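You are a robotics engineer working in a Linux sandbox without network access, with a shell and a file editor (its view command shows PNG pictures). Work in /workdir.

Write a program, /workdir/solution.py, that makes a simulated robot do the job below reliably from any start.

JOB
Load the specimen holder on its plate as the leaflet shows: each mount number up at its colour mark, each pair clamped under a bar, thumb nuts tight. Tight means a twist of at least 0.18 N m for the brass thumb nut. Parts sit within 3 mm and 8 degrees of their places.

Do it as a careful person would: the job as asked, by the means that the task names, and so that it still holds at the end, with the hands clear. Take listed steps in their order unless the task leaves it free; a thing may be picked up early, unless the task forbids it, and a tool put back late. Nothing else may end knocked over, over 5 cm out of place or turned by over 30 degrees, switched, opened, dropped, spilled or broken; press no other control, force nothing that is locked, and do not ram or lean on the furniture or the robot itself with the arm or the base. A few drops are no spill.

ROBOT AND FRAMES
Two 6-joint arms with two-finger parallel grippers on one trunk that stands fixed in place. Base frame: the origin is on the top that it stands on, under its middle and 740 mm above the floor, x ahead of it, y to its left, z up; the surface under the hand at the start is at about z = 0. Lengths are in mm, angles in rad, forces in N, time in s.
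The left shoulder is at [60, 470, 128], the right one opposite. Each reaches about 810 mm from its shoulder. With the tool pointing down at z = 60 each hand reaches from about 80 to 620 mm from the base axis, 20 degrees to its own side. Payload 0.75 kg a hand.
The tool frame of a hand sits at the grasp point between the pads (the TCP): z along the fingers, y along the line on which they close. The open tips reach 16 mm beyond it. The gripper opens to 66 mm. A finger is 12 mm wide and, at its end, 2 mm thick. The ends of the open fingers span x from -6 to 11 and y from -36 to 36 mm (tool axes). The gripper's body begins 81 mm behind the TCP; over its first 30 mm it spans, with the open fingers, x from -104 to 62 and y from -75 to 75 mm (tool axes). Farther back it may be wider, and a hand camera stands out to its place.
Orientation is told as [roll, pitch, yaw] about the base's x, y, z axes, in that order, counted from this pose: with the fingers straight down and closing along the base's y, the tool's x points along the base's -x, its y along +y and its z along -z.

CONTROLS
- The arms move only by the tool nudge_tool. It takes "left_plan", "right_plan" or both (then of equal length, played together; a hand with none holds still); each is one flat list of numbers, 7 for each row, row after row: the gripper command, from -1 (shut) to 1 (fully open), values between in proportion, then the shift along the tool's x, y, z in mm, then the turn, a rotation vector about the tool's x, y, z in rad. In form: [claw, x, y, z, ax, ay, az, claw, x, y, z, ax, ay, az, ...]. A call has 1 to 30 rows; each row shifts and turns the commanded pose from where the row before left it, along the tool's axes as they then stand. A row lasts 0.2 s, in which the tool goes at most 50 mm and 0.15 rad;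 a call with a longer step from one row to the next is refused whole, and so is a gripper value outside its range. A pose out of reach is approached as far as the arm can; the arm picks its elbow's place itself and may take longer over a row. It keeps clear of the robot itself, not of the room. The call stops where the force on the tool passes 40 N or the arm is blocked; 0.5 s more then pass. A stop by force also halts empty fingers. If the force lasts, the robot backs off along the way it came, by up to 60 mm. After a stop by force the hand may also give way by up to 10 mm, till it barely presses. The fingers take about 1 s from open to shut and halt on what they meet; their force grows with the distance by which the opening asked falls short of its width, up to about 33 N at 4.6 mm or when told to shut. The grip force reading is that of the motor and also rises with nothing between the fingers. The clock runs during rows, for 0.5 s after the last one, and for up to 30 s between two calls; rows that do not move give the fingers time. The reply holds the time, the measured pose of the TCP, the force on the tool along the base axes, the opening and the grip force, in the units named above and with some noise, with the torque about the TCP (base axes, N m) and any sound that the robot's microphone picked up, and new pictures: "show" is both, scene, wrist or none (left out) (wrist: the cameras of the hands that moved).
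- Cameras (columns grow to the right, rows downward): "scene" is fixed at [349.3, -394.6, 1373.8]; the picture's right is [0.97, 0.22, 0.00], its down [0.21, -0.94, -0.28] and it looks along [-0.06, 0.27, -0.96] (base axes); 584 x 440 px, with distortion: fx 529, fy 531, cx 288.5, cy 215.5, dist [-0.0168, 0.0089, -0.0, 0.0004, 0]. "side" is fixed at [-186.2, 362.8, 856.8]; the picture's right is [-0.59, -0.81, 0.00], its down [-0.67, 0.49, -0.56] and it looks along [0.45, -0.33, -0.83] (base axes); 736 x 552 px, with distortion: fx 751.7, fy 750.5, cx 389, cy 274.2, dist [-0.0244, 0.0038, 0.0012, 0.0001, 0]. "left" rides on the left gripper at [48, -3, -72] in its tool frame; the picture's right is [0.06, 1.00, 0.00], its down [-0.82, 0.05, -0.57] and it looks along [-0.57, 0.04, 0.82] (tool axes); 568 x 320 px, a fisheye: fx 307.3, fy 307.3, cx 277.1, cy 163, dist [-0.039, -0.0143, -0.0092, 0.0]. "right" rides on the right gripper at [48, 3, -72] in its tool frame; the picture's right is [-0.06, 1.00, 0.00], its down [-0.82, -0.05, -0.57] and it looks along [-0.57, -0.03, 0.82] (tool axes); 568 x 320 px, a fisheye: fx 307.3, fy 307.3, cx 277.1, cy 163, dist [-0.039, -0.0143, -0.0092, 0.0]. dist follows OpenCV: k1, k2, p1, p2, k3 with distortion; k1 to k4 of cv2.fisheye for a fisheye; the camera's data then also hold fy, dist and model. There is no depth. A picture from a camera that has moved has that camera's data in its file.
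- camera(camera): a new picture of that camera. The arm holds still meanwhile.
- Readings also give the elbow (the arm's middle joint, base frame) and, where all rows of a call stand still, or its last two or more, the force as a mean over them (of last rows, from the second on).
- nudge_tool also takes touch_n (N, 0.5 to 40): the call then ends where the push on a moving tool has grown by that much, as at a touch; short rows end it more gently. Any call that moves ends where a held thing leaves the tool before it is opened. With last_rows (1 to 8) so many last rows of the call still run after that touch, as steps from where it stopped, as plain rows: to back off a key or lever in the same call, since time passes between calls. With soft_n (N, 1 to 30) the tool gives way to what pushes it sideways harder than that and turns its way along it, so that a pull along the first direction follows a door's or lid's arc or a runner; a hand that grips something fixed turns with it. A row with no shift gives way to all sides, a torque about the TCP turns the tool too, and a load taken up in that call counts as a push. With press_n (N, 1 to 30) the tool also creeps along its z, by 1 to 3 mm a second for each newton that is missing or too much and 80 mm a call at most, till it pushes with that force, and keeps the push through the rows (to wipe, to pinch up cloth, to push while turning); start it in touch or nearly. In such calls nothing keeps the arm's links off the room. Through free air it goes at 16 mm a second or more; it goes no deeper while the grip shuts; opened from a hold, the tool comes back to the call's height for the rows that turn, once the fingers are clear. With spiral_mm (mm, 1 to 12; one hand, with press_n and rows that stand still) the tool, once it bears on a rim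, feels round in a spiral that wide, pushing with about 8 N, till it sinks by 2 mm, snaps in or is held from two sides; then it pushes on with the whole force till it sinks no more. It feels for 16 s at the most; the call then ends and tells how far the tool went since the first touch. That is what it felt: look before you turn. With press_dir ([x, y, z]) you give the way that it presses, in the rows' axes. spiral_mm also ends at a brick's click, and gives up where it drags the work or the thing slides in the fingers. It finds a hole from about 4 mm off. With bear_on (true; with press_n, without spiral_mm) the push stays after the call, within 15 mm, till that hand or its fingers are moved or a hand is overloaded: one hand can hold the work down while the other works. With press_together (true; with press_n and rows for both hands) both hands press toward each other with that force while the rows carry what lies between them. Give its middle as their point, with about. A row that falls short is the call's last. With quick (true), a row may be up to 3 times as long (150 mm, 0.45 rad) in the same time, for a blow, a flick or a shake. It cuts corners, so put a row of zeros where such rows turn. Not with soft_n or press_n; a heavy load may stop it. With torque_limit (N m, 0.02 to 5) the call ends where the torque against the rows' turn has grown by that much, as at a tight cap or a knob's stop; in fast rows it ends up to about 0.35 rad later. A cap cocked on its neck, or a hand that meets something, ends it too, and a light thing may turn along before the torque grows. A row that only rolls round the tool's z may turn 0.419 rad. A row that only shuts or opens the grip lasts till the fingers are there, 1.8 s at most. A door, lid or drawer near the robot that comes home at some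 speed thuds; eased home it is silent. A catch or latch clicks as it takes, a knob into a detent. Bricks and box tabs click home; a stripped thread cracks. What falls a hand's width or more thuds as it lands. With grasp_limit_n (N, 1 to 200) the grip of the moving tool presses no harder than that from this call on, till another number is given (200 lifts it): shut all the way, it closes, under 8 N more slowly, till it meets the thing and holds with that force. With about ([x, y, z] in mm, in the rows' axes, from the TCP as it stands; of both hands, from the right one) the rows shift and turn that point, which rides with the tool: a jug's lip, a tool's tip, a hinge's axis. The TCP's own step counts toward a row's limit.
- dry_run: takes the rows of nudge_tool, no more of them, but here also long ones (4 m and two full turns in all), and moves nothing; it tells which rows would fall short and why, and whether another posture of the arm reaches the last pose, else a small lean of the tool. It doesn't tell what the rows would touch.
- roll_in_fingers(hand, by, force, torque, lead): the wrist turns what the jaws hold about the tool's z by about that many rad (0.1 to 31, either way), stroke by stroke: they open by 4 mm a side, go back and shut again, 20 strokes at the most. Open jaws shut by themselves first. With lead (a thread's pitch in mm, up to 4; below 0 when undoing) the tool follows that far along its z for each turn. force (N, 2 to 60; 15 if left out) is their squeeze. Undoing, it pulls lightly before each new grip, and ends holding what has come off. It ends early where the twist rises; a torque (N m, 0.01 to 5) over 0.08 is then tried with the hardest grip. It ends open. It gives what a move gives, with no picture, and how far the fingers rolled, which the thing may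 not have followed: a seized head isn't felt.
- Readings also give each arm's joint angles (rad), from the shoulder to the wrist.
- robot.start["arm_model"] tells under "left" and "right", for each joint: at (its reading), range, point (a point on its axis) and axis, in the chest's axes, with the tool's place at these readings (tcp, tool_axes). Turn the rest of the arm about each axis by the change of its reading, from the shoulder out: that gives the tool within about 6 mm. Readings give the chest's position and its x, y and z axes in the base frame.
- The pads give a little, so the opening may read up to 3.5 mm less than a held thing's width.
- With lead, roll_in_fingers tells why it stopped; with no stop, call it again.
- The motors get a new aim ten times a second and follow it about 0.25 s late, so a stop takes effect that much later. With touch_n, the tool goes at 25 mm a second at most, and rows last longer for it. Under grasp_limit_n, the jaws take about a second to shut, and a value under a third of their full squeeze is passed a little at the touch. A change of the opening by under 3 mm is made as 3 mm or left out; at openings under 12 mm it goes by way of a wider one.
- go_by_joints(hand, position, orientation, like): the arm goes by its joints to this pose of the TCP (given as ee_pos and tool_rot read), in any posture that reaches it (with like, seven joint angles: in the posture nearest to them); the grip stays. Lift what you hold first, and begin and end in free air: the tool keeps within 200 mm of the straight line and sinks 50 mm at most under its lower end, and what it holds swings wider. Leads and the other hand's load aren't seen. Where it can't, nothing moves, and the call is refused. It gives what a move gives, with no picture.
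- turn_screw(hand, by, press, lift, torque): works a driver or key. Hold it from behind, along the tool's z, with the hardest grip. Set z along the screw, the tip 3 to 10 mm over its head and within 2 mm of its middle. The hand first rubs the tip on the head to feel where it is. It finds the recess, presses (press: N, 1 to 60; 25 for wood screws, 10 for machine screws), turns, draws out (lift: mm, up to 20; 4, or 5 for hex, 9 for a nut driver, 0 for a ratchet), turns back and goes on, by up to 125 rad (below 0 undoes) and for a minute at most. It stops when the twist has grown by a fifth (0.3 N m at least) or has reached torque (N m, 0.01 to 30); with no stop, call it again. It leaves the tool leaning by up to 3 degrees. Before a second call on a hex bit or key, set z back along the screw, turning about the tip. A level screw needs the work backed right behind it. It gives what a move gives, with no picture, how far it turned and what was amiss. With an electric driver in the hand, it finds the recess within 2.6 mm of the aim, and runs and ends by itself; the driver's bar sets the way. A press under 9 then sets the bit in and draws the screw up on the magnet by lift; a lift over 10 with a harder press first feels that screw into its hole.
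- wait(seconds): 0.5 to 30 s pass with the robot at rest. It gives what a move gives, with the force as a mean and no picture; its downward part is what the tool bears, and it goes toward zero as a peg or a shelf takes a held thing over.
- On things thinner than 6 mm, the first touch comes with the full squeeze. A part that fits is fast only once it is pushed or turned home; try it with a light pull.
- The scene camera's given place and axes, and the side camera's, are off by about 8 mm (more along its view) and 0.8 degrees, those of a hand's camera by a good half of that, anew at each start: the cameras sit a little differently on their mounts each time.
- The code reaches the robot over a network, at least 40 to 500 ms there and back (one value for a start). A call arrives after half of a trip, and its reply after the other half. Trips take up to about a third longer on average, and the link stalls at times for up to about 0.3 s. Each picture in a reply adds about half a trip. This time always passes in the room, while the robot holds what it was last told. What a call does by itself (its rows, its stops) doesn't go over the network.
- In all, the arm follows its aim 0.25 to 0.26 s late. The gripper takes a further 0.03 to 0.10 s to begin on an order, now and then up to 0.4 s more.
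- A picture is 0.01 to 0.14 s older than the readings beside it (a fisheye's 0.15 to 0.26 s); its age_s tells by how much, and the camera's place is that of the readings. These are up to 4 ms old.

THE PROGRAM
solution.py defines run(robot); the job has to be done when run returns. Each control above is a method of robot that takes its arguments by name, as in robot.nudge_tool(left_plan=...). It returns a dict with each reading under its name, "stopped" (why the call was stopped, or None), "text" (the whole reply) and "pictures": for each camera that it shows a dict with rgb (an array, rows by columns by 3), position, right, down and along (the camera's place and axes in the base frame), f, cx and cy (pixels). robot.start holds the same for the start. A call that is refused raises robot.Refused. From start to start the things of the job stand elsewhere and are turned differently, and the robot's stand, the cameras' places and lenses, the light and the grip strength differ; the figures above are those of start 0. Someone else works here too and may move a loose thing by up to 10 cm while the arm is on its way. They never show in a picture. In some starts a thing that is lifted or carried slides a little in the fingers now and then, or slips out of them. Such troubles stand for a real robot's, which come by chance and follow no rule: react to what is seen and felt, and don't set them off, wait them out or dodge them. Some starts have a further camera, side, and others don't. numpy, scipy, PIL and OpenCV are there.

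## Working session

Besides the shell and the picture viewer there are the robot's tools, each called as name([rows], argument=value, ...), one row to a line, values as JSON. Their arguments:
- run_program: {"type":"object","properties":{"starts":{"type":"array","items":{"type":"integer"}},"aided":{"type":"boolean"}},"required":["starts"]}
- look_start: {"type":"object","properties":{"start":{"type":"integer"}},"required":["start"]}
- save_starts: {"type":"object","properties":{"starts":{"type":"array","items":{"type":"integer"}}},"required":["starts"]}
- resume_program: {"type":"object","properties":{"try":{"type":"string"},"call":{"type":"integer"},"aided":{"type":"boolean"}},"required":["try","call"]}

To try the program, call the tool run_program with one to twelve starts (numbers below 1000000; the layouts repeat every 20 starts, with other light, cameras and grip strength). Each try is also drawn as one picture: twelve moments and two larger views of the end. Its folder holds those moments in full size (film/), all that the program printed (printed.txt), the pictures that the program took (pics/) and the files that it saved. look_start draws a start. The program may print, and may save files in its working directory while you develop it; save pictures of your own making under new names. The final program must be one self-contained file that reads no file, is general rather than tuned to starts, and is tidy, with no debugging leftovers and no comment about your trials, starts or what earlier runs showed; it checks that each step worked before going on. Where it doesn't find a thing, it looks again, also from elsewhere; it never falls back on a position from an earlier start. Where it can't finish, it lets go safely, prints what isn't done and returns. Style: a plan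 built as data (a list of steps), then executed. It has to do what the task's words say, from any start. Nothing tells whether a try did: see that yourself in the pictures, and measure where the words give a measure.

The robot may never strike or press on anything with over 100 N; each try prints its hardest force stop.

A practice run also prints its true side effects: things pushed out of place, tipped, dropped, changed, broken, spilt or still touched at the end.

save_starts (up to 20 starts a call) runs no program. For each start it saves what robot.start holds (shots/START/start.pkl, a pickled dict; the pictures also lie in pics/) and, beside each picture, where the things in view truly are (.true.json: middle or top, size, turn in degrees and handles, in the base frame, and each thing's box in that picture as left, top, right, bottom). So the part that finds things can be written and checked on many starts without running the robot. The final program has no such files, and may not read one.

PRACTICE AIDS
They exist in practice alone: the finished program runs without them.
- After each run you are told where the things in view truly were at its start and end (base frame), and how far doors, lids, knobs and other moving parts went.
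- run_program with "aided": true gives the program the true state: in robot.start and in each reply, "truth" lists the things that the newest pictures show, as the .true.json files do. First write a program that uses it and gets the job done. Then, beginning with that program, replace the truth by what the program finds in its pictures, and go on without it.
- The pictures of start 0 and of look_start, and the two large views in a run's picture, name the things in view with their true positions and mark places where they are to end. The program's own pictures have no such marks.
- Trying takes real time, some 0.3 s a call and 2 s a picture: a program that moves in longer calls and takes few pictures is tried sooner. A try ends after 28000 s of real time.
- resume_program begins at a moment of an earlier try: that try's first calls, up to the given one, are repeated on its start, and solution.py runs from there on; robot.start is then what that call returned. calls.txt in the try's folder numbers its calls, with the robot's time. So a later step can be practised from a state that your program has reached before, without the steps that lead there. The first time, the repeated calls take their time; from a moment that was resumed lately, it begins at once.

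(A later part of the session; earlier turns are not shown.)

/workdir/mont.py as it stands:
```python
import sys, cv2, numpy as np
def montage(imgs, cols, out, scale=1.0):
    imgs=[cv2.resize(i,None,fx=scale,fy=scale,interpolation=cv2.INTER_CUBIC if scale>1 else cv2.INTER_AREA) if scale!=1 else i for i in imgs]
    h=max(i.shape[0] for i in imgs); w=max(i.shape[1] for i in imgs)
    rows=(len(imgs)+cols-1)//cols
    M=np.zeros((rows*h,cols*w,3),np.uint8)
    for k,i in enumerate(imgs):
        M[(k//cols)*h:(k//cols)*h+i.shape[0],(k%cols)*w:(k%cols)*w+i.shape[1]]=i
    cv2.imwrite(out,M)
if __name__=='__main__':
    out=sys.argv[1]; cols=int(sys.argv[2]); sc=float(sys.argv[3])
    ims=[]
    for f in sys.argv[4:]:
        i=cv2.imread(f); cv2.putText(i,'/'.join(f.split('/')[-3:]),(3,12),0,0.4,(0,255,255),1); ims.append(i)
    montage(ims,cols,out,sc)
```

View /workdir/v/scenes_a.png

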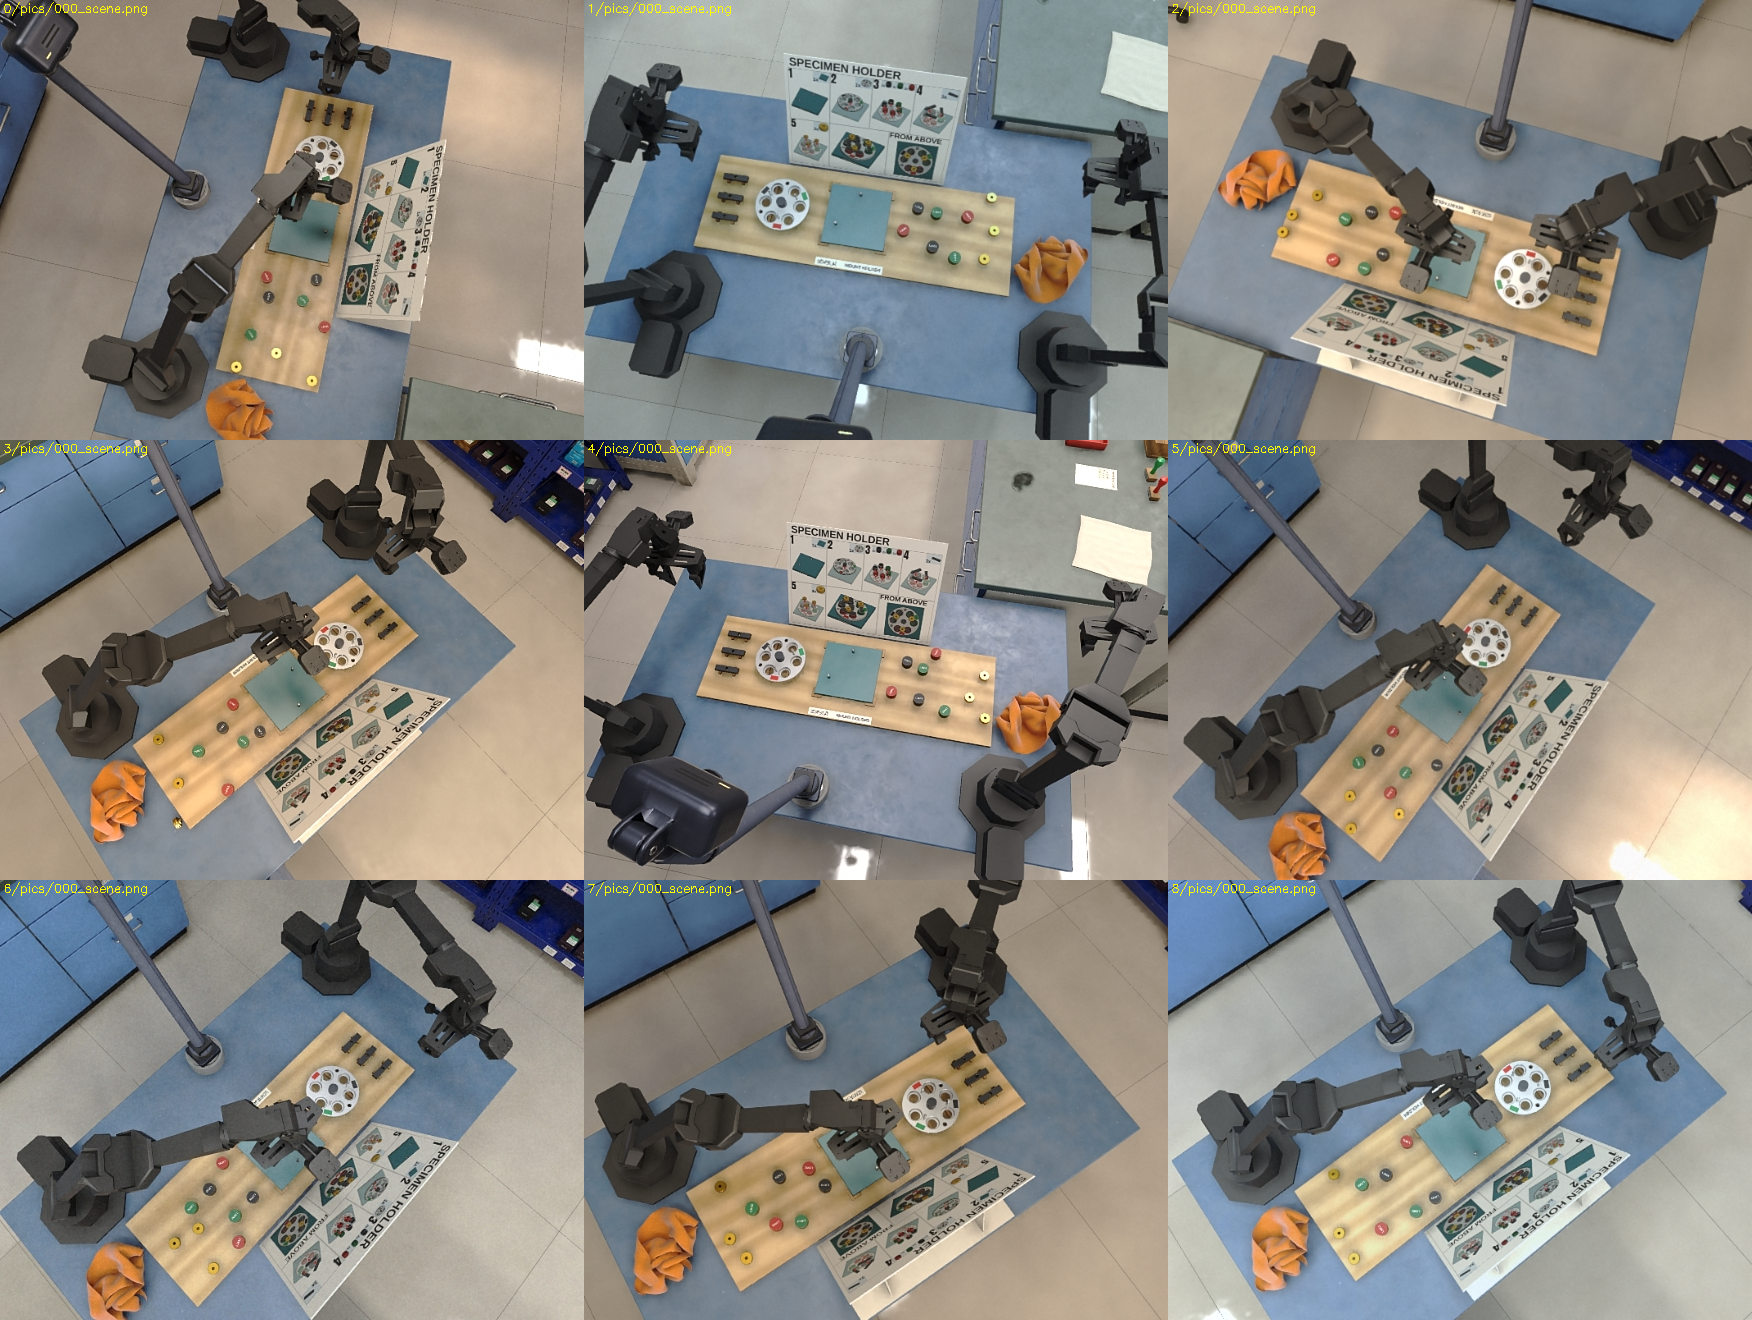

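View /workdir/v/side0.png

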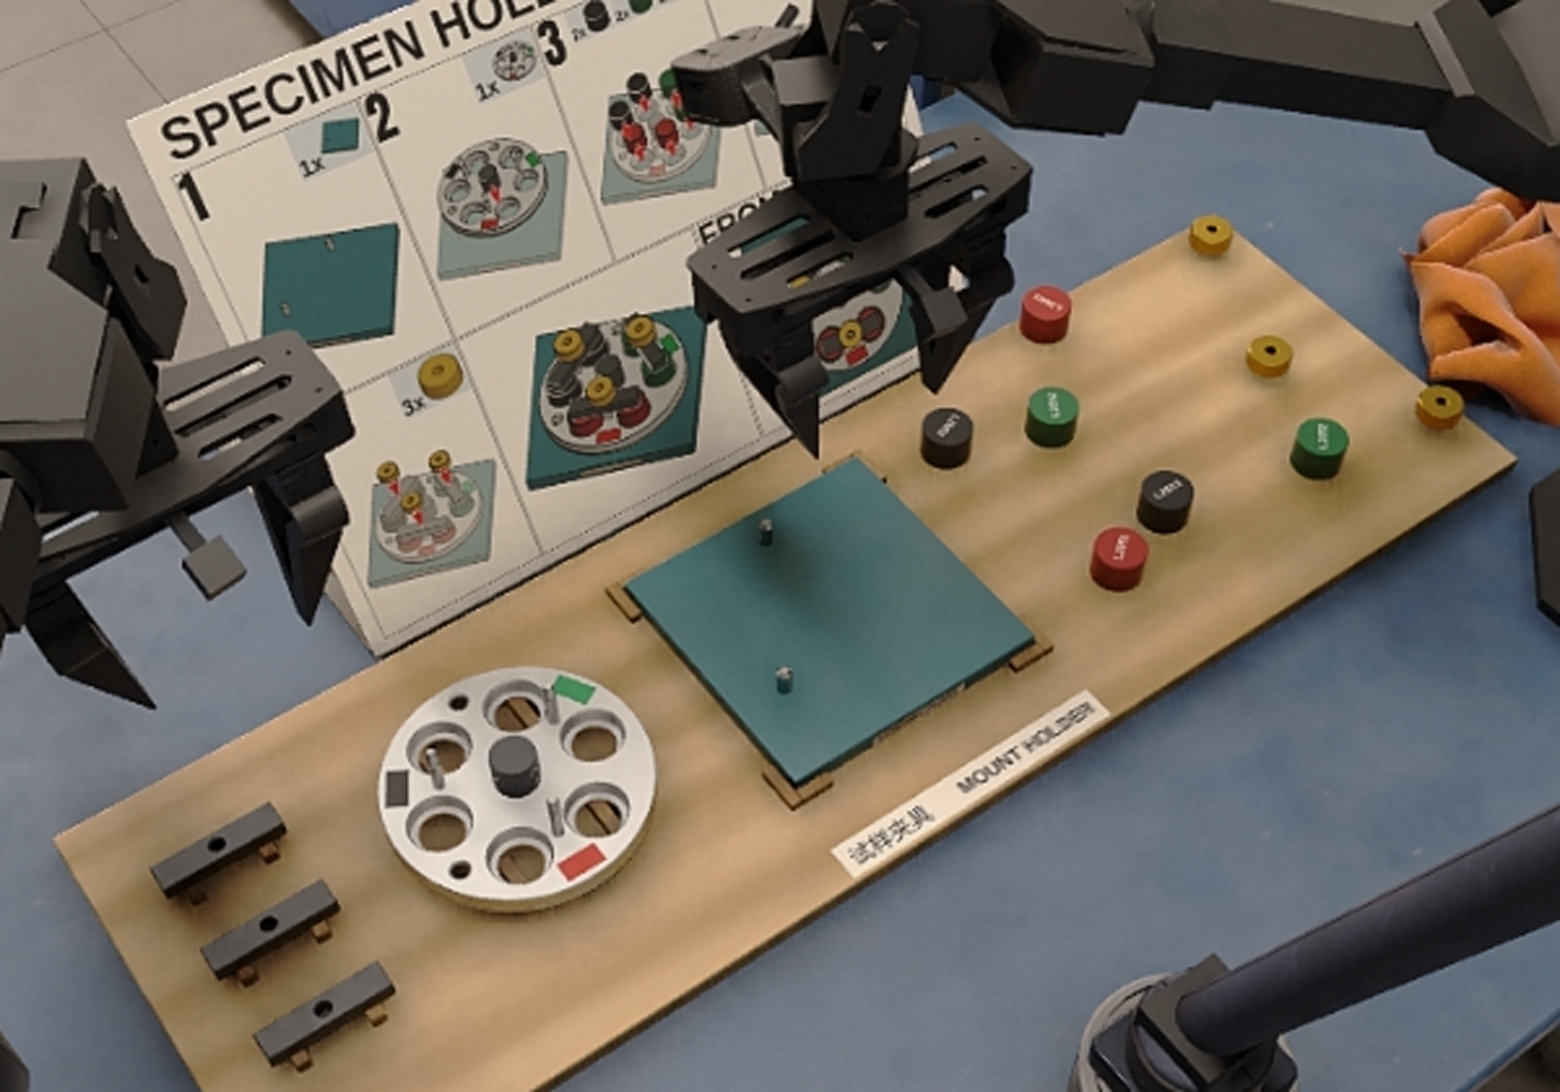

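View /workdir/v/right0.png

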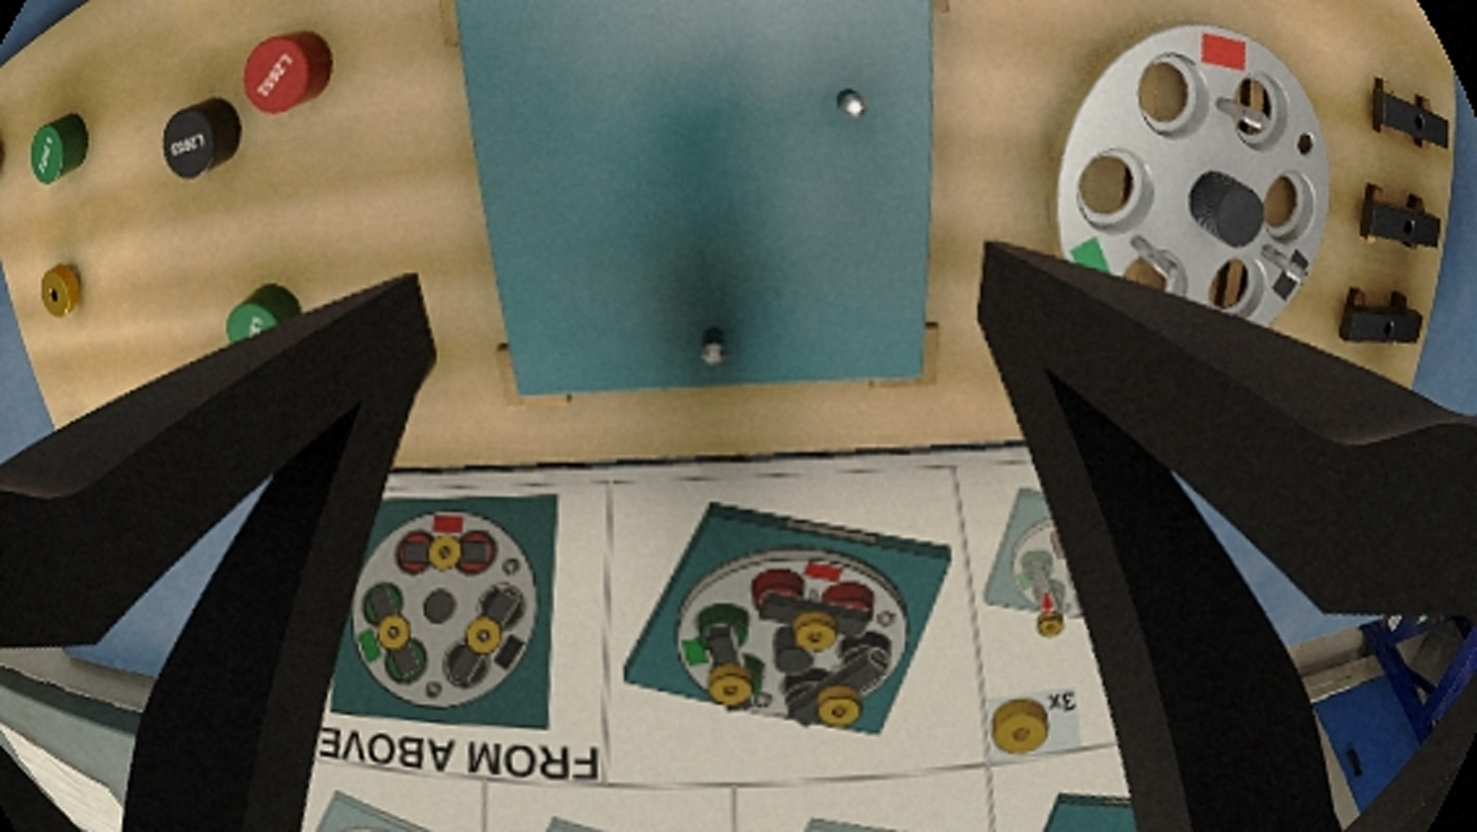

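```bash
cd /workdir; python3 -c "
import pickle,json
for s in range(20):
    seen={}
    for c in ('scene','side','left','right'):
        t=json.load(open(f'shots/{s}/pics/000_{c}.true.json'))['things']
        for o in t: seen[(o['name'],tuple(o['centre']))]=o
    for o in seen.values():
        if o.get('tilt',0)!=0 or (('nut' in o['name'] or 'section' in o['name']) and o['foot_top_z'][0]!=12): print(s,o)
    print(s,sorted(set(o['name'] for o in seen.values())), [ (o['centre'],o['size']) for o in seen.values() if 'cloth' in o['name'] or 'leaflet' in o['name']])
"
python3 mont.py v/scenes_b.png 4 0.85 shots/{9,10,11,12,13,14,15,16,17,18,19}/pics/000_scene.png
python3 mont.py v/sides_a.png 3 0.85 shots/{1,2,3,4,5,6,7,8,9}/pics/000_side.png

```

```text
0 ['black bolt section mount', 'brass thumb nut', 'green bolt section mount', 'loading plate', 'mount clamp bar', 'red bolt section mount', 'six-place holder disc', 'specimen holder leaflet', 'specimen holder work board'] [([545.0, -35.0, 133.0], [420.0, 193.0, 265.0])]Traceback (most recent call last):
  File "<string>", line 10, in <module>
    print(s,sorted(set(o['name'] for o in seen.values())), [ (o['centre'],o['size']) for o in seen.values() if 'cloth' in o['name'] or 'leaflet' in o['name']])
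                                                                          ~^^^^^^^^
KeyError: 'size'
```

View /workdir/v/scenes_b.png

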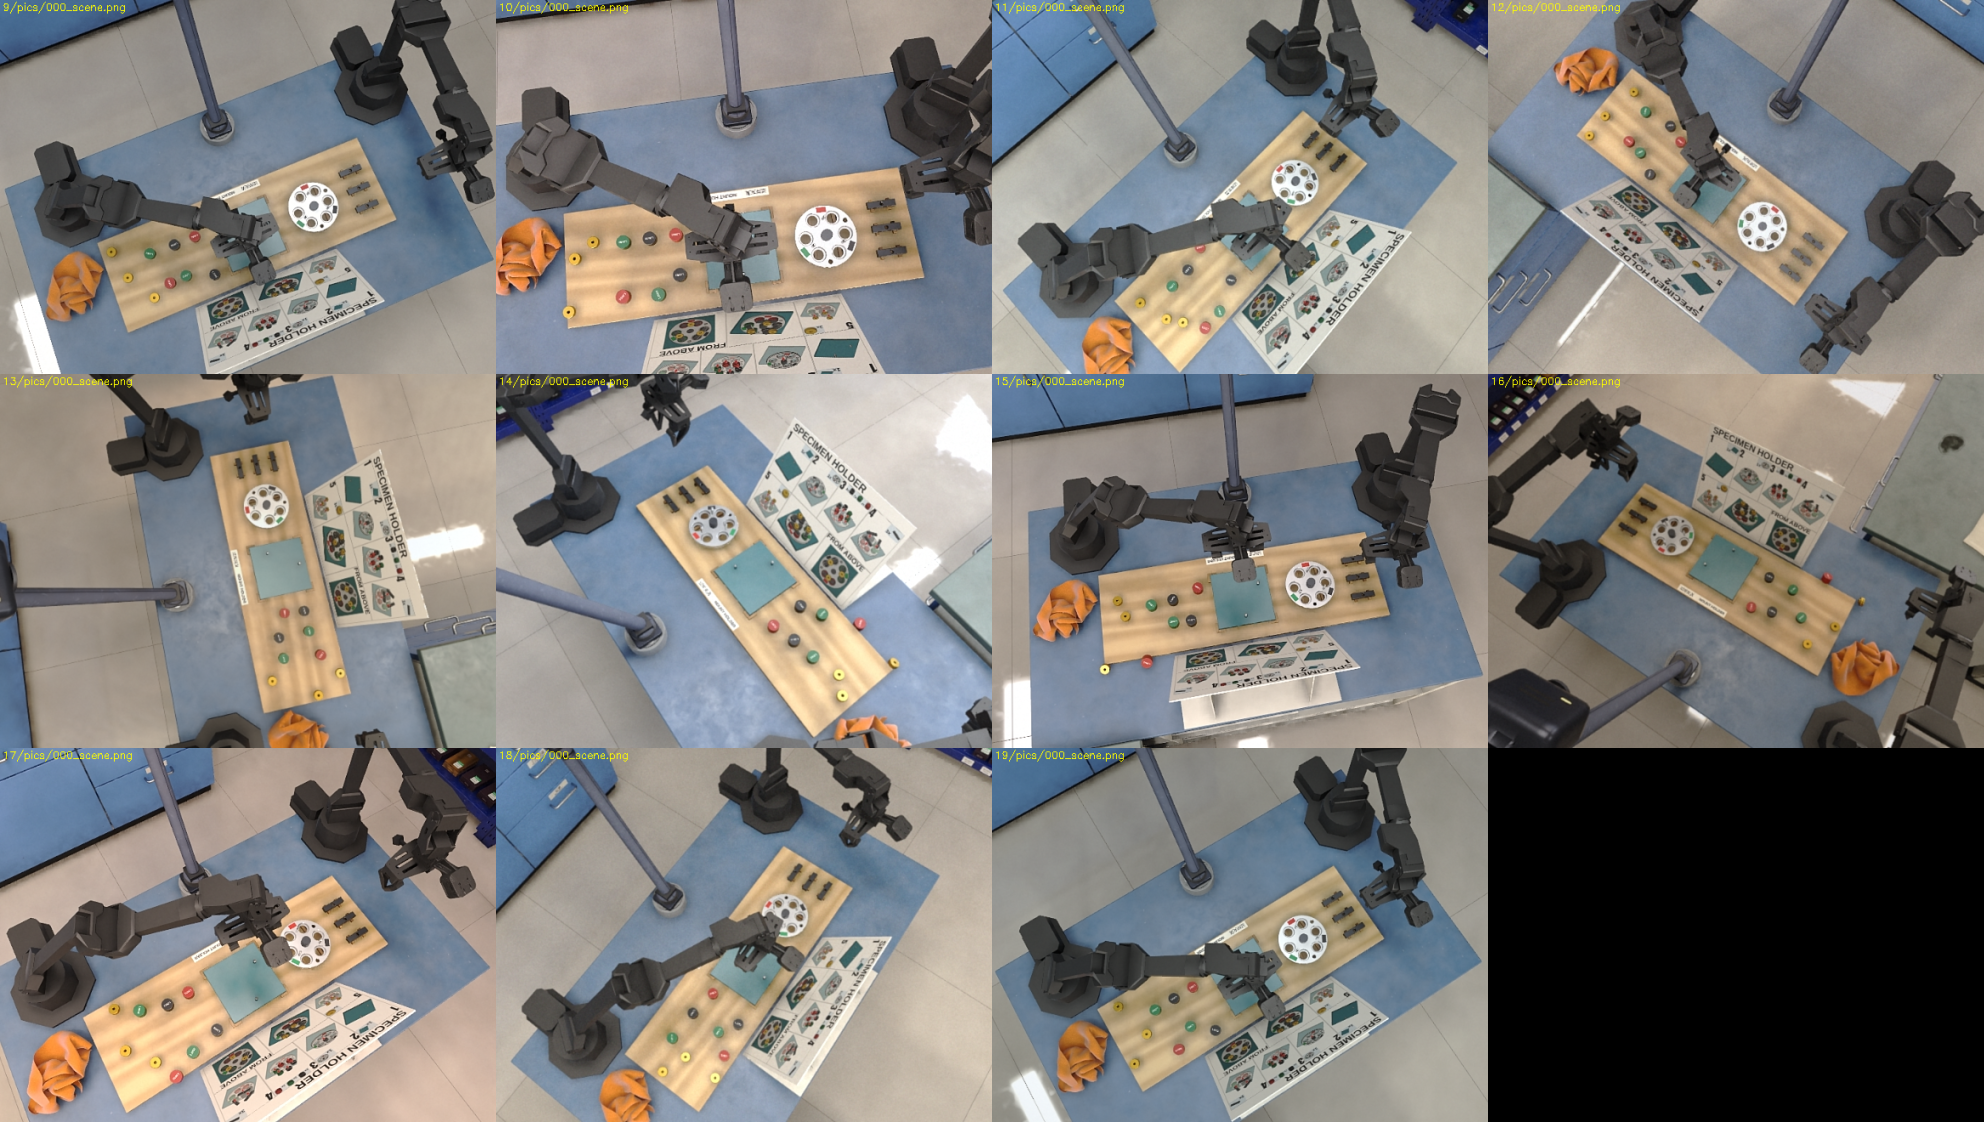

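View /workdir/v/sides_a.png

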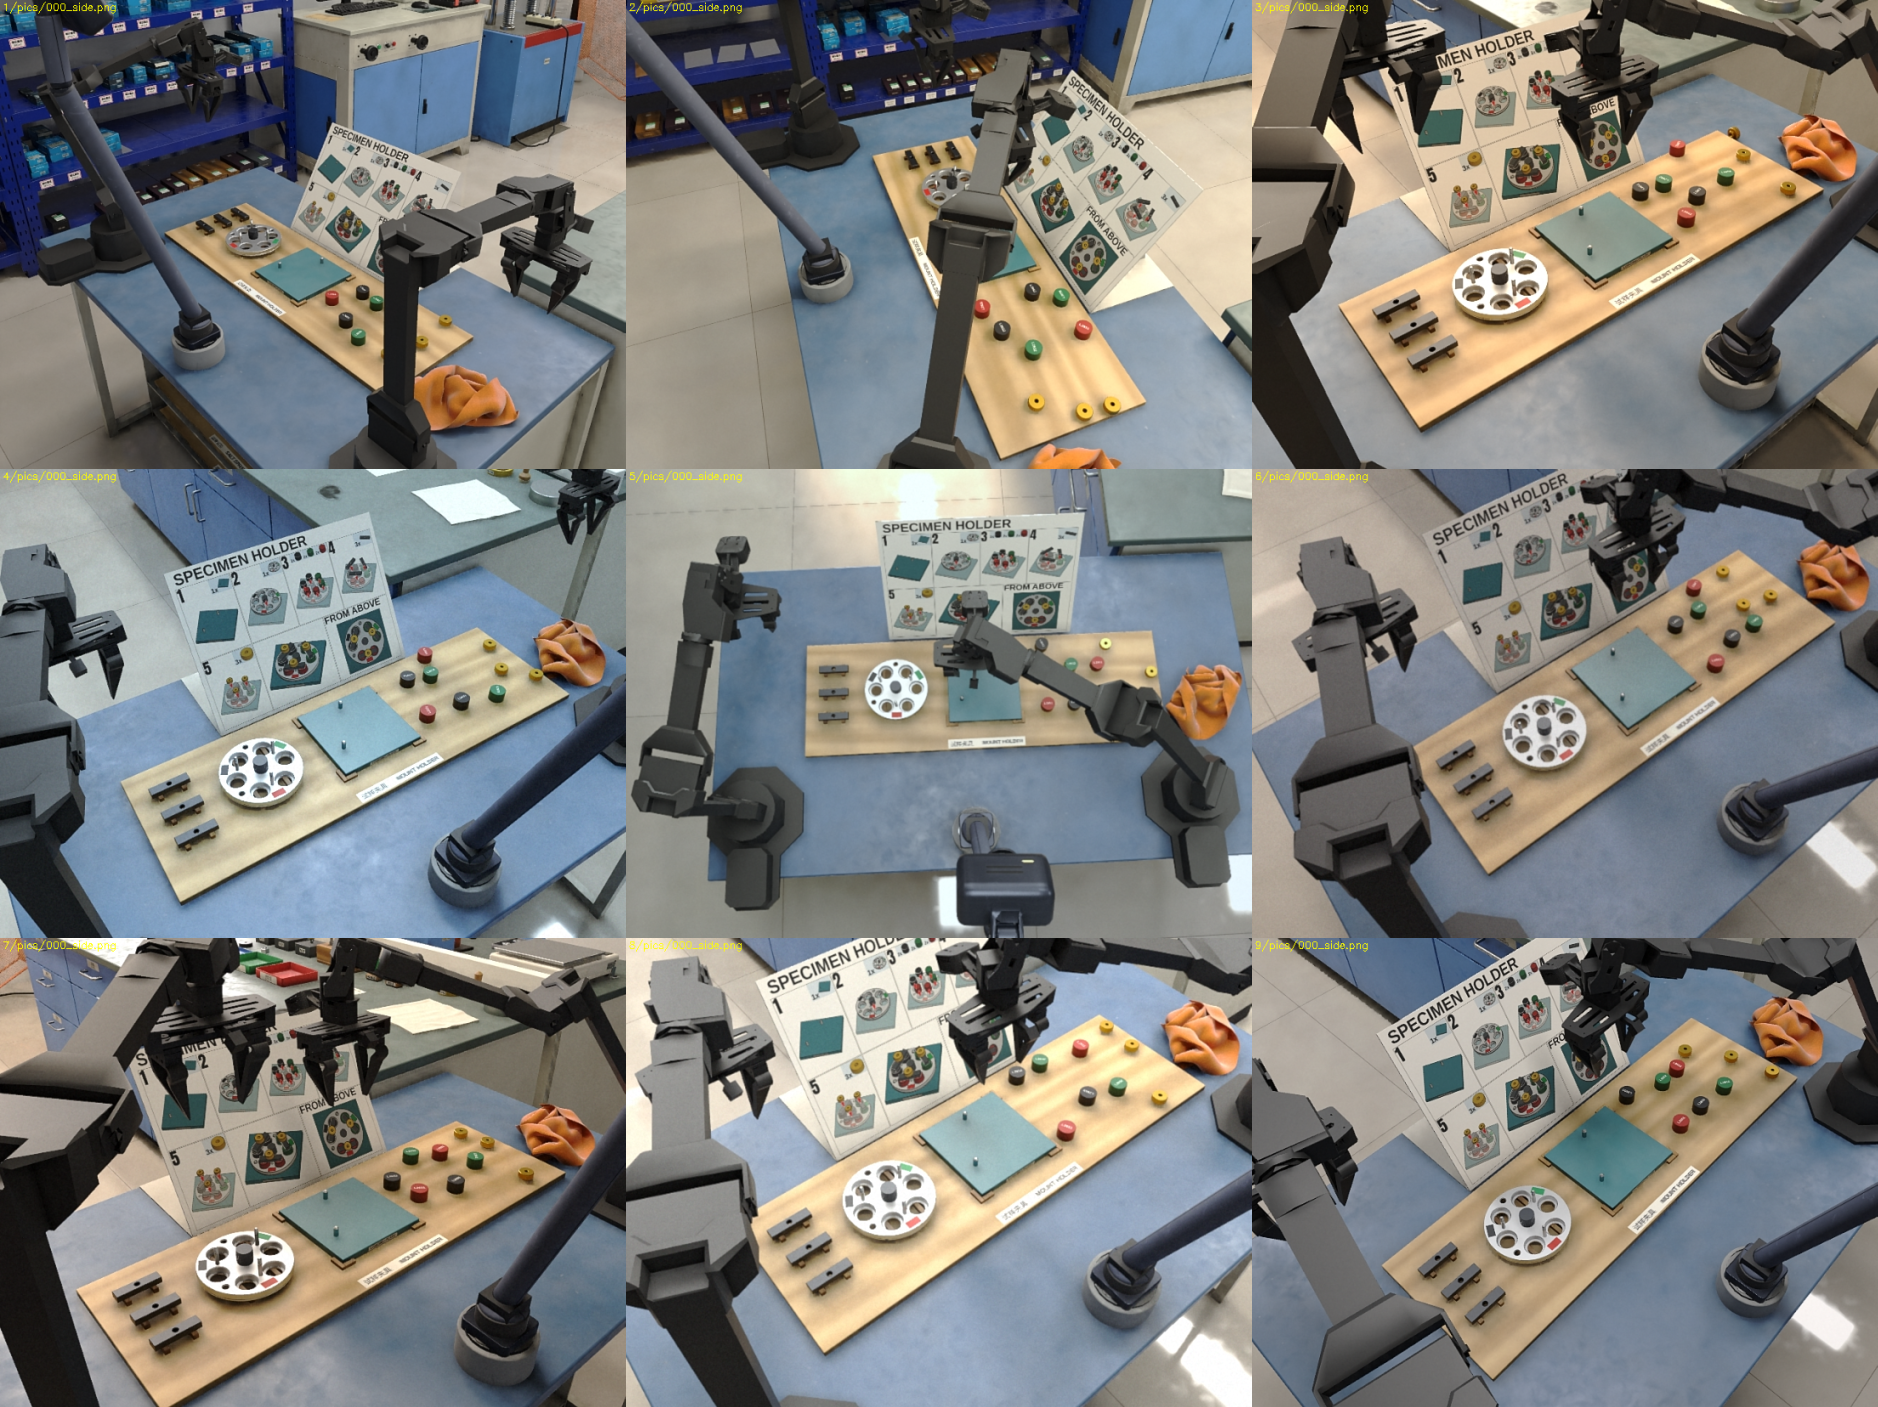

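```bash
cd /workdir; python3 -c "
import pickle,json
for s in range(20):
    seen={}
    for c in ('scene','side','left','right'):
        t=json.load(open(f'shots/{s}/pics/000_{c}.true.json'))['things']
        for o in t: seen[(o['name'],tuple(o['centre']))]=o
    for o in seen.values():
        if o.get('tilt',0)!=0 or (('nut' in o['name'] or 'section' in o['name']) and o['foot_top_z'][0]!=12): print(s,o)
    if s in (1,4): print([o for o in seen.values() if 'cloth' in o['name']])
"
python3 -c "
import cv2
from mont import montage
a=cv2.imread('shots/4/pics/000_side.png')[50:330,180:480]
b=cv2.imread('shots/3/pics/000_side.png')[120:240,520:640]
montage([cv2.resize(a,None,fx=4,fy=4,interpolation=cv2.INTER_CUBIC),cv2.resize(b,None,fx=5,fy=5,interpolation=cv2.INTER_CUBIC)],2,'v/leaf.png')
"

```

```text
[{'name': 'orange cloth', 'centre': [279.0, -432.0, 22.0], 'corners': [[256.0, -340.0, 12.0], [179.0, -427.0, 4.0], [313.0, -523.0, 16.0], [346.0, -405.0, 17.0]], 'top_z': 59.0, 'own_corners': [[346.0, -405.0, 17.0], [326.0, -517.0, 22.0], [333.0, -461.0, 52.0], [242.0, -346.0, 1.0]], 'lies_open': 0.22, 'box': [199, -151, 460, 11]}]
3 {'name': 'brass thumb nut', 'centre': [409.0, -448.0, 13.0], 'size': [26.0, 26.0, 15.0], 'yaw': -2.0, 'tilt': 90, 'foot_top_z': [-5.0, 31.0], 'box': [5, 157, 17, 174]}
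[{'name': 'orange cloth', 'centre': [279.0, -532.0, 22.0], 'corners': [[256.0, -440.0, 12.0], [179.0, -527.0, 4.0], [313.0, -623.0, 16.0], [346.0, -505.0, 17.0]], 'top_z': 59.0, 'own_corners': [[346.0, -505.0, 17.0], [326.0, -617.0, 22.0], [333.0, -561.0, 52.0], [242.0, -446.0, 1.0]], 'lies_open': 0.22, 'box': [285, -148, 529, 44]}]
14 {'name': 'red bolt section mount', 'centre': [455.0, -301.0, 11.0], 'size': [30.0, 30.0, 22.0], 'yaw': 29.0, 'tilt': 0, 'foot_top_z': [0.0, 22.0], 'box': [516, 106, 539, 135]}
14 {'name': 'brass thumb nut', 'centre': [451.0, -425.0, 10.0], 'size': [26.0, 26.0, 15.0], 'yaw': 93.0, 'tilt': 28, 'foot_top_z': [-3.0, 23.0], 'box': [452, 98, 477, 123]}
15 {'name': 'red bolt section mount', 'centre': [452.0, -320.0, 17.0], 'size': [30.0, 30.0, 22.0], 'yaw': -116.0, 'tilt': 36, 'foot_top_z': [-4.0, 38.0]}
15 {'name': 'brass thumb nut', 'centre': [451.0, -434.0, 10.0], 'size': [26.0, 26.0, 15.0], 'yaw': -88.0, 'tilt': 27, 'foot_top_z': [-3.0, 23.0]}
16 {'name': 'red bolt section mount', 'centre': [453.0, -228.0, 17.0], 'size': [30.0, 30.0, 22.0], 'yaw': 38.0, 'tilt': 33, 'foot_top_z': [-4.0, 37.0], 'box': [487, 81, 518, 117]}
16 {'name': 'brass thumb nut', 'centre': [442.0, -350.0, 13.0], 'size': [26.0, 26.0, 15.0], 'yaw': -167.0, 'tilt': 90, 'foot_top_z': [-4.0, 29.0], 'box': [398, 69, 422, 100]}
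```

View /workdir/v/leaf.png

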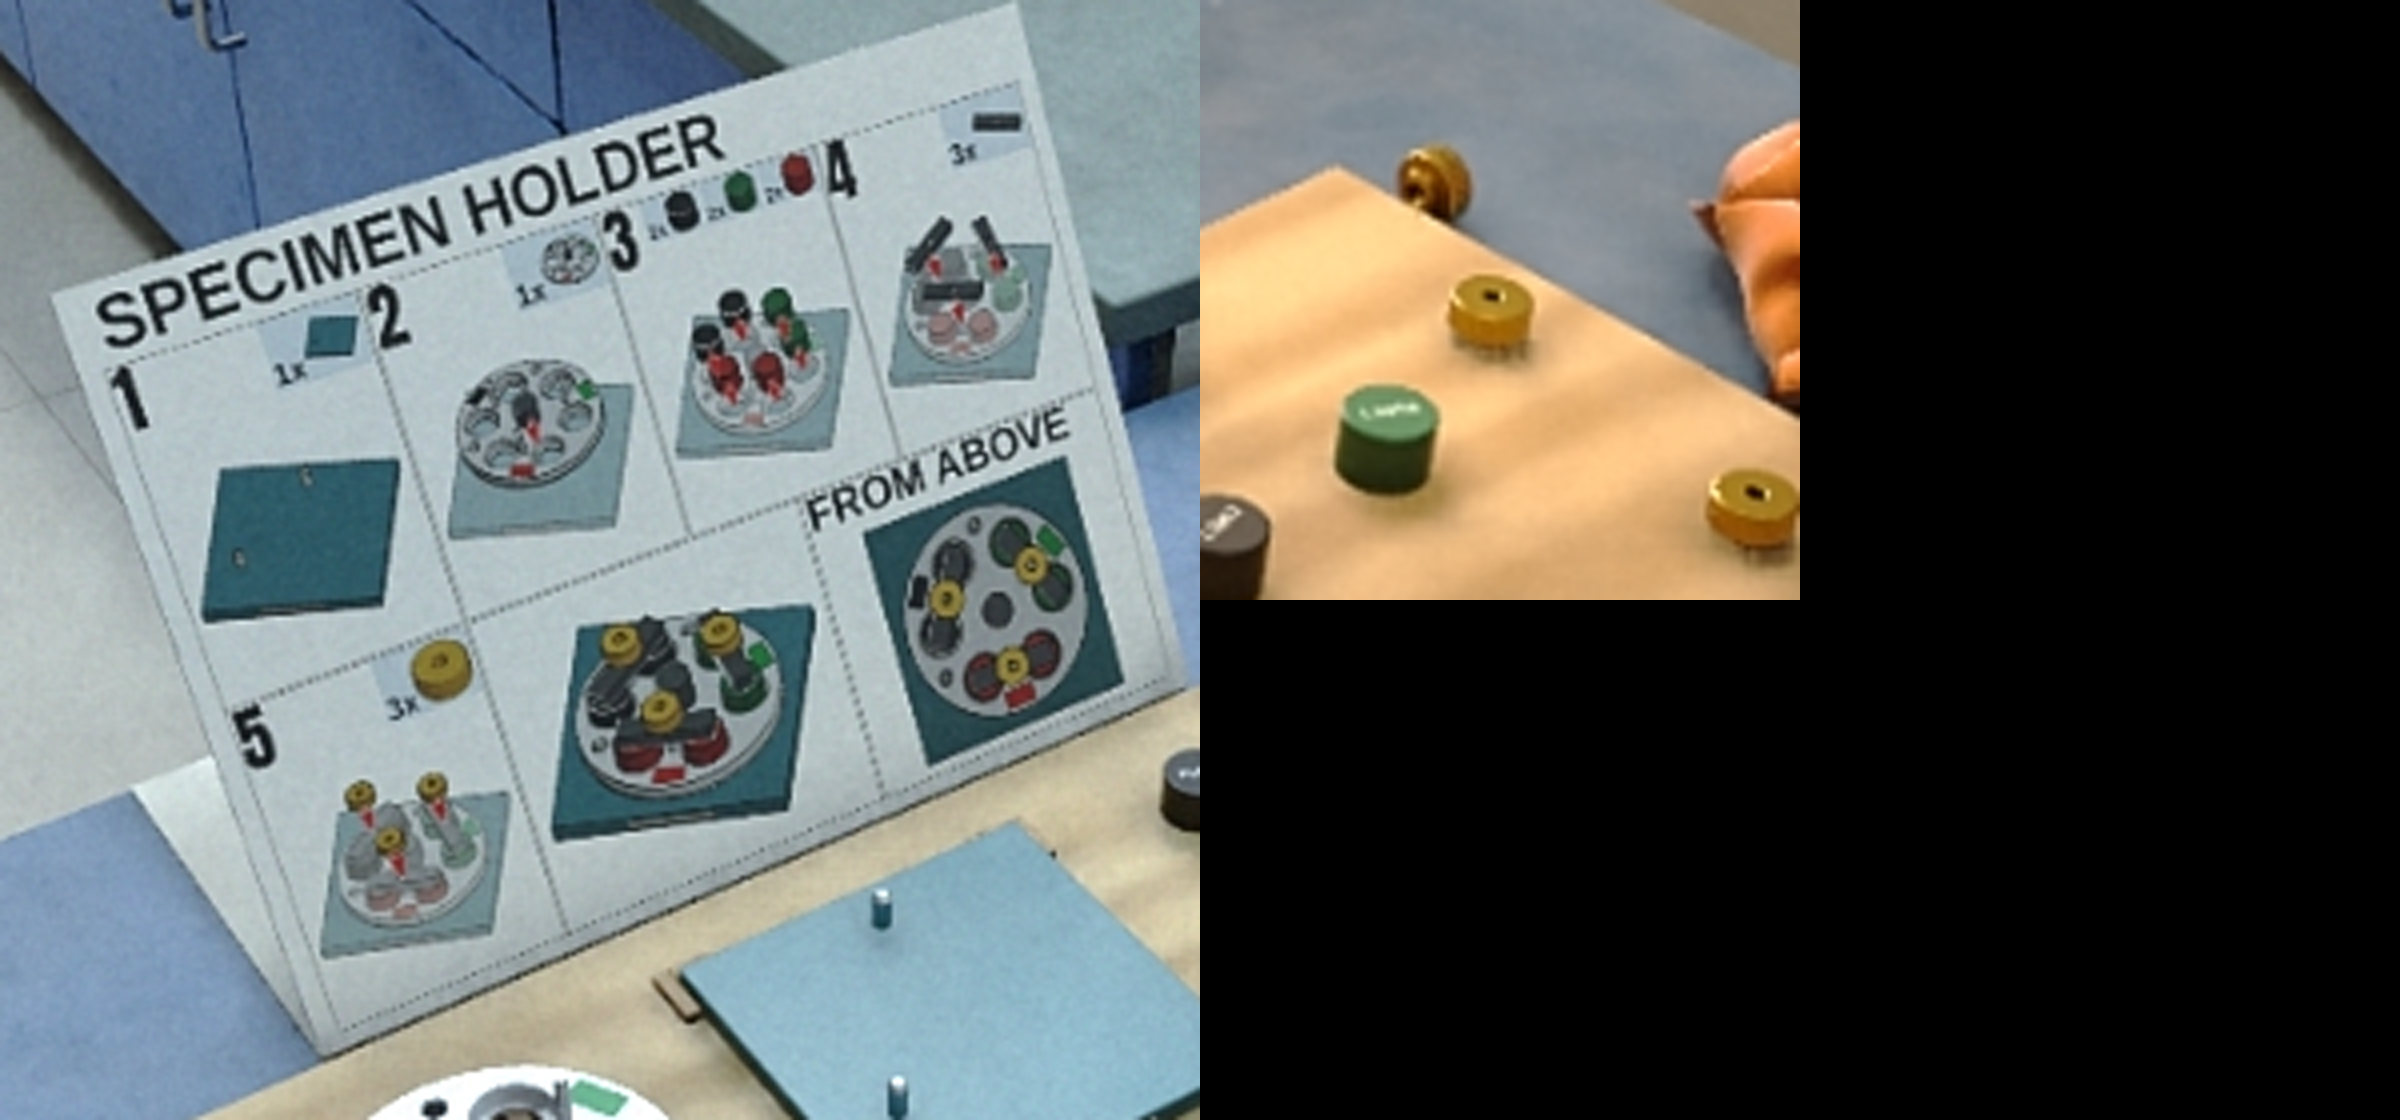

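```bash
cd /workdir; cat > solution.py <<'EOF'
import numpy as np, pickle, os, sys, time
from scipy.spatial.transform import Rotation as Rot
R0=np.diag([-1.,1,-1])
def run(robot):
    print(os.getcwd(), os.listdir('.'), sys.version, os.cpu_count(), os.path.exists('/workdir/mont.py'))
    print([a for a in dir(robot) if not a.startswith('_')])
    log=[]
    def call(name,**k):
        t=time.time()
        r=getattr(robot,name)(**k); log.append((name,k,r))
        return r
    def show(r,h='right'):
        print(r['clock'],r[h+'_ee_pos'],r[h+'_tool_rot'],r[h+'_ft_force'],r[h+'_torque'],r[h+'_joint angles'],r['stopped'])
    r=robot.start; show(r)
    r=call('nudge_tool',right_plan=[1,0,0,0,0,0,0]); show(r); print(r['text']); print(r.keys())
    r=call('nudge_tool',right_plan=[1,0,0,0,0,0,0]); show(r)
    r=call('nudge_tool',right_plan=[1,0,0,25,0,0,0]*3); show(r)
    r=call('nudge_tool',right_plan=[1,0,0,0,0,0,0]*3); show(r)
    r=call('nudge_tool',right_plan=[1,0,0,0,0,0,0]*3); show(r)
    for ax in range(3):
        print('axis',ax)
        for d in [1]*8+[-1]*12+[1]*4:
            v=[0,0,0]; v[ax]=d*1.5
            r=call('nudge_tool',right_plan=[1]+v+[0,0,0]); show(r)
    r=call('camera',camera='right'); print(r['text'], r.keys())
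    r=call('dry_run',right_plan=[1,0,400,0,0,0,0]); print(r['text'], {k:v for k,v in r.items() if k!='text'})
    r=call('wait',seconds=1); print(r['text'])
    pickle.dump(log,open('log.pkl','wb'))
EOF
```

```text
(no output)
```

run_program(starts=[0], aided=true)

```text
start 0: the program ran to its end; ended at 69 s after 80 calls; force stops 0; side effects: none; picture: runs/002_start0/film.png
truly, at the start (base frame, mm): six-place holder disc middle [320.0, 160.0, 41.0], turned -90.0 degrees; red bolt section mount middle [254.0, -186.0, 23.0], turned -54.0 degrees; red bolt section mount middle [424.0, -277.0, 23.0], turned 18.0 degrees; mount clamp bar middle [265.0, 300.0, 25.0], turned -90.0 degrees; green bolt section mount middle [357.0, -225.0, 23.0], turned -34.0 degrees; green bolt section mount middle [248.0, -335.0, 23.0], turned -45.0 degrees; mount clamp bar middle [320.0, 300.0, 25.0], turned -90.0 degrees; black bolt section mount middle [380.0, -165.0, 23.0], turned 109.0 degrees; black bolt section mount middle [270.0, -235.0, 23.0], turned -90.0 degrees; mount clamp bar middle [375.0, 300.0, 25.0], turned -90.0 degrees; brass thumb nut middle [231.0, -418.0, 20.0], turned -14.0 degrees; brass thumb nut middle [320.0, -365.0, 20.0], turned -90.0 degrees; brass thumb nut middle [419.0, -410.0, 20.0], turned -91.0 degrees; loading plate middle [320.0, -35.0, 26.0], turned -90.0 degrees; specimen holder work board middle [310.0, -35.0, 10.0], turned -90.0 degrees; specimen holder leaflet middle [545.0, -35.0, 133.0], turned -90.0 degrees
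truly, at the end (base frame, mm): six-place holder disc middle [320.0, 160.0, 41.0], turned -90.0 degrees; red bolt section mount middle [254.0, -186.0, 23.0], turned -54.0 degrees; red bolt section mount middle [424.0, -277.0, 23.0], turned 18.0 degrees; mount clamp bar middle [265.0, 300.0, 25.0], turned -90.0 degrees; green bolt section mount middle [357.0, -225.0, 23.0], turned -34.0 degrees; green bolt section mount middle [248.0, -335.0, 23.0], turned -45.0 degrees; mount clamp bar middle [320.0, 300.0, 25.0], turned -90.0 degrees; black bolt section mount middle [380.0, -165.0, 23.0], turned 109.0 degrees; black bolt section mount middle [270.0, -235.0, 23.0], turned -90.0 degrees; mount clamp bar middle [375.0, 300.0, 25.0], turned -90.0 degrees; brass thumb nut middle [231.0, -418.0, 20.0], turned -14.0 degrees; brass thumb nut middle [320.0, -365.0, 20.0], turned -90.0 degrees; brass thumb nut middle [419.0, -410.0, 20.0], turned -91.0 degrees; loading plate middle [320.0, -35.0, 26.0], turned -90.0 degrees; specimen holder work board middle [310.0, -35.0, 10.0], turned -90.0 degrees; specimen holder leaflet middle [545.0, -35.0, 133.0], turned -90.0 degrees
re': [357.0, -225.0, 23.0], 'size': [30.0, 30.0, 22.0], 'yaw': -34.0, 'tilt': 0, 'foot_top_z': [12.0, 34.0]}, {'name': 'green bolt section mount', 'centre': [248.0, -335.0, 23.0], 'size': [30.0, 30.0, 22.0], 'yaw': -45.0, 'tilt': 0, 'foot_top_z': [12.0, 34.0]}, {'name': 'mount clamp bar', 'centre': [320.0, 300.0, 25.0], 'size': [66.0, 16.0, 10.0], 'yaw': -90.0, 'tilt': 0, 'foot_top_z': [20.0, 30.0]}, {'name': 'black bolt section mount', 'centre': [380.0, -165.0, 23.0], 'size': [30.0, 30.0, 22.0], 'yaw': 109.0, 'tilt': 0, 'foot_top_z': [12.0, 34.0]}, {'name': 'black bolt section mount', 'centre': [270.0, -235.0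, 23.0], 'size': [30.0, 30.0, 22.0], 'yaw': -90.0, 'tilt': 0, 'foot_top_z': [12.0, 34.0]}, {'name': 'mount clamp bar', 'centre': [375.0, 300.0, 25.0], 'size': [66.0, 16.0, 10.0], 'yaw': -90.0, 'tilt': 0, 'foot_top_z': [20.0, 30.0]}, {'name': 'brass thumb nut', 'centre': [231.0, -418.0, 20.0], 'size': [26.0, 26.0, 15.0], 'yaw': -14.0, 'tilt': 0, 'foot_top_z': [12.0, 27.0]}, {'name': 'brass thumb nut', 'centre': [320.0, -365.0, 20.0], 'size': [26.0, 26.0, 15.0], 'yaw': -90.0, 'tilt': 0, 'foot_top_z': [12.0, 27.0]}, {'name': 'brass thumb nut', 'centre': [419.0, -410.0, 20.0], 'size': [26.0, 26.0, 15.0], 'yaw': -91.0, 'tilt': 0, 'foot_top_z': [12.0, 27.0]}, {'name': 'loading plate', 'centre': [320.0, -35.0, 26.0], 'size': [160.0, 160.0, 28.0], 'yaw': -90.0, 'tilt': 0, 'foot_top_z': [12.0, 40.0]}, {'name': 'specimen holder work board', 'centre': [310.0, -35.0, 10.0], 'size': [800.0, 260.0, 20.0], 'yaw': -90.0, 'tilt': 0, 'foot_top_z': [0.0, 20.0]}, {'name': 'specimen holder leaflet', 'centre': [545.0, -35.0, 133.0], 'size': [420.0, 193.0, 265.0], 'yaw': -90.0, 'tilt': 0, 'foot_top_z': [0.0, 265.0]}], 'pictures': {}}
clock: 69.0
left_ee_pos: [315.3, 274.9, 252.1]
left_tool_rot: [0.01, 0.011, -0.002]
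left_ft_force: [0.2, -0.8, -0.2]
left_mean force: [0.03, 0.12, 0.08]
left_torque: [-0.01, -0.03, 0.01]
left_finger_gap: 66.0
left_grasp_force: 0.0
left_joint angles: [0.653, -0.115, 0.0, 1.621, -0.002, 1.649, 0.651]
left_elbow: [80.1, 454.9, 433.0]
right_ee_pos: [287.6, -25.1, 147.9]
right_tool_rot: [-0.01, 0.004, 0.003]
right_ft_force: [1.2, 2.1, 1.0]
right_mean force: [0.95, 2.11, 1.36]
right_torque: [-0.11, 0.04, 0.01]
right_finger_gap: 66.0
right_grasp_force: 0.2
right_joint angles: [1.1, 0.527, 0.0, 1.077, 0.0, 1.55, 1.094]
right_elbow: [152.0, -290.0, 357.0]
chest position: [-0.1, 0.2, 128.1]
chest axes: [[1.0, 0.0, 0.0], [0.0, 1.0, 0.0], [0.0, 0.0, 1.0]]
```

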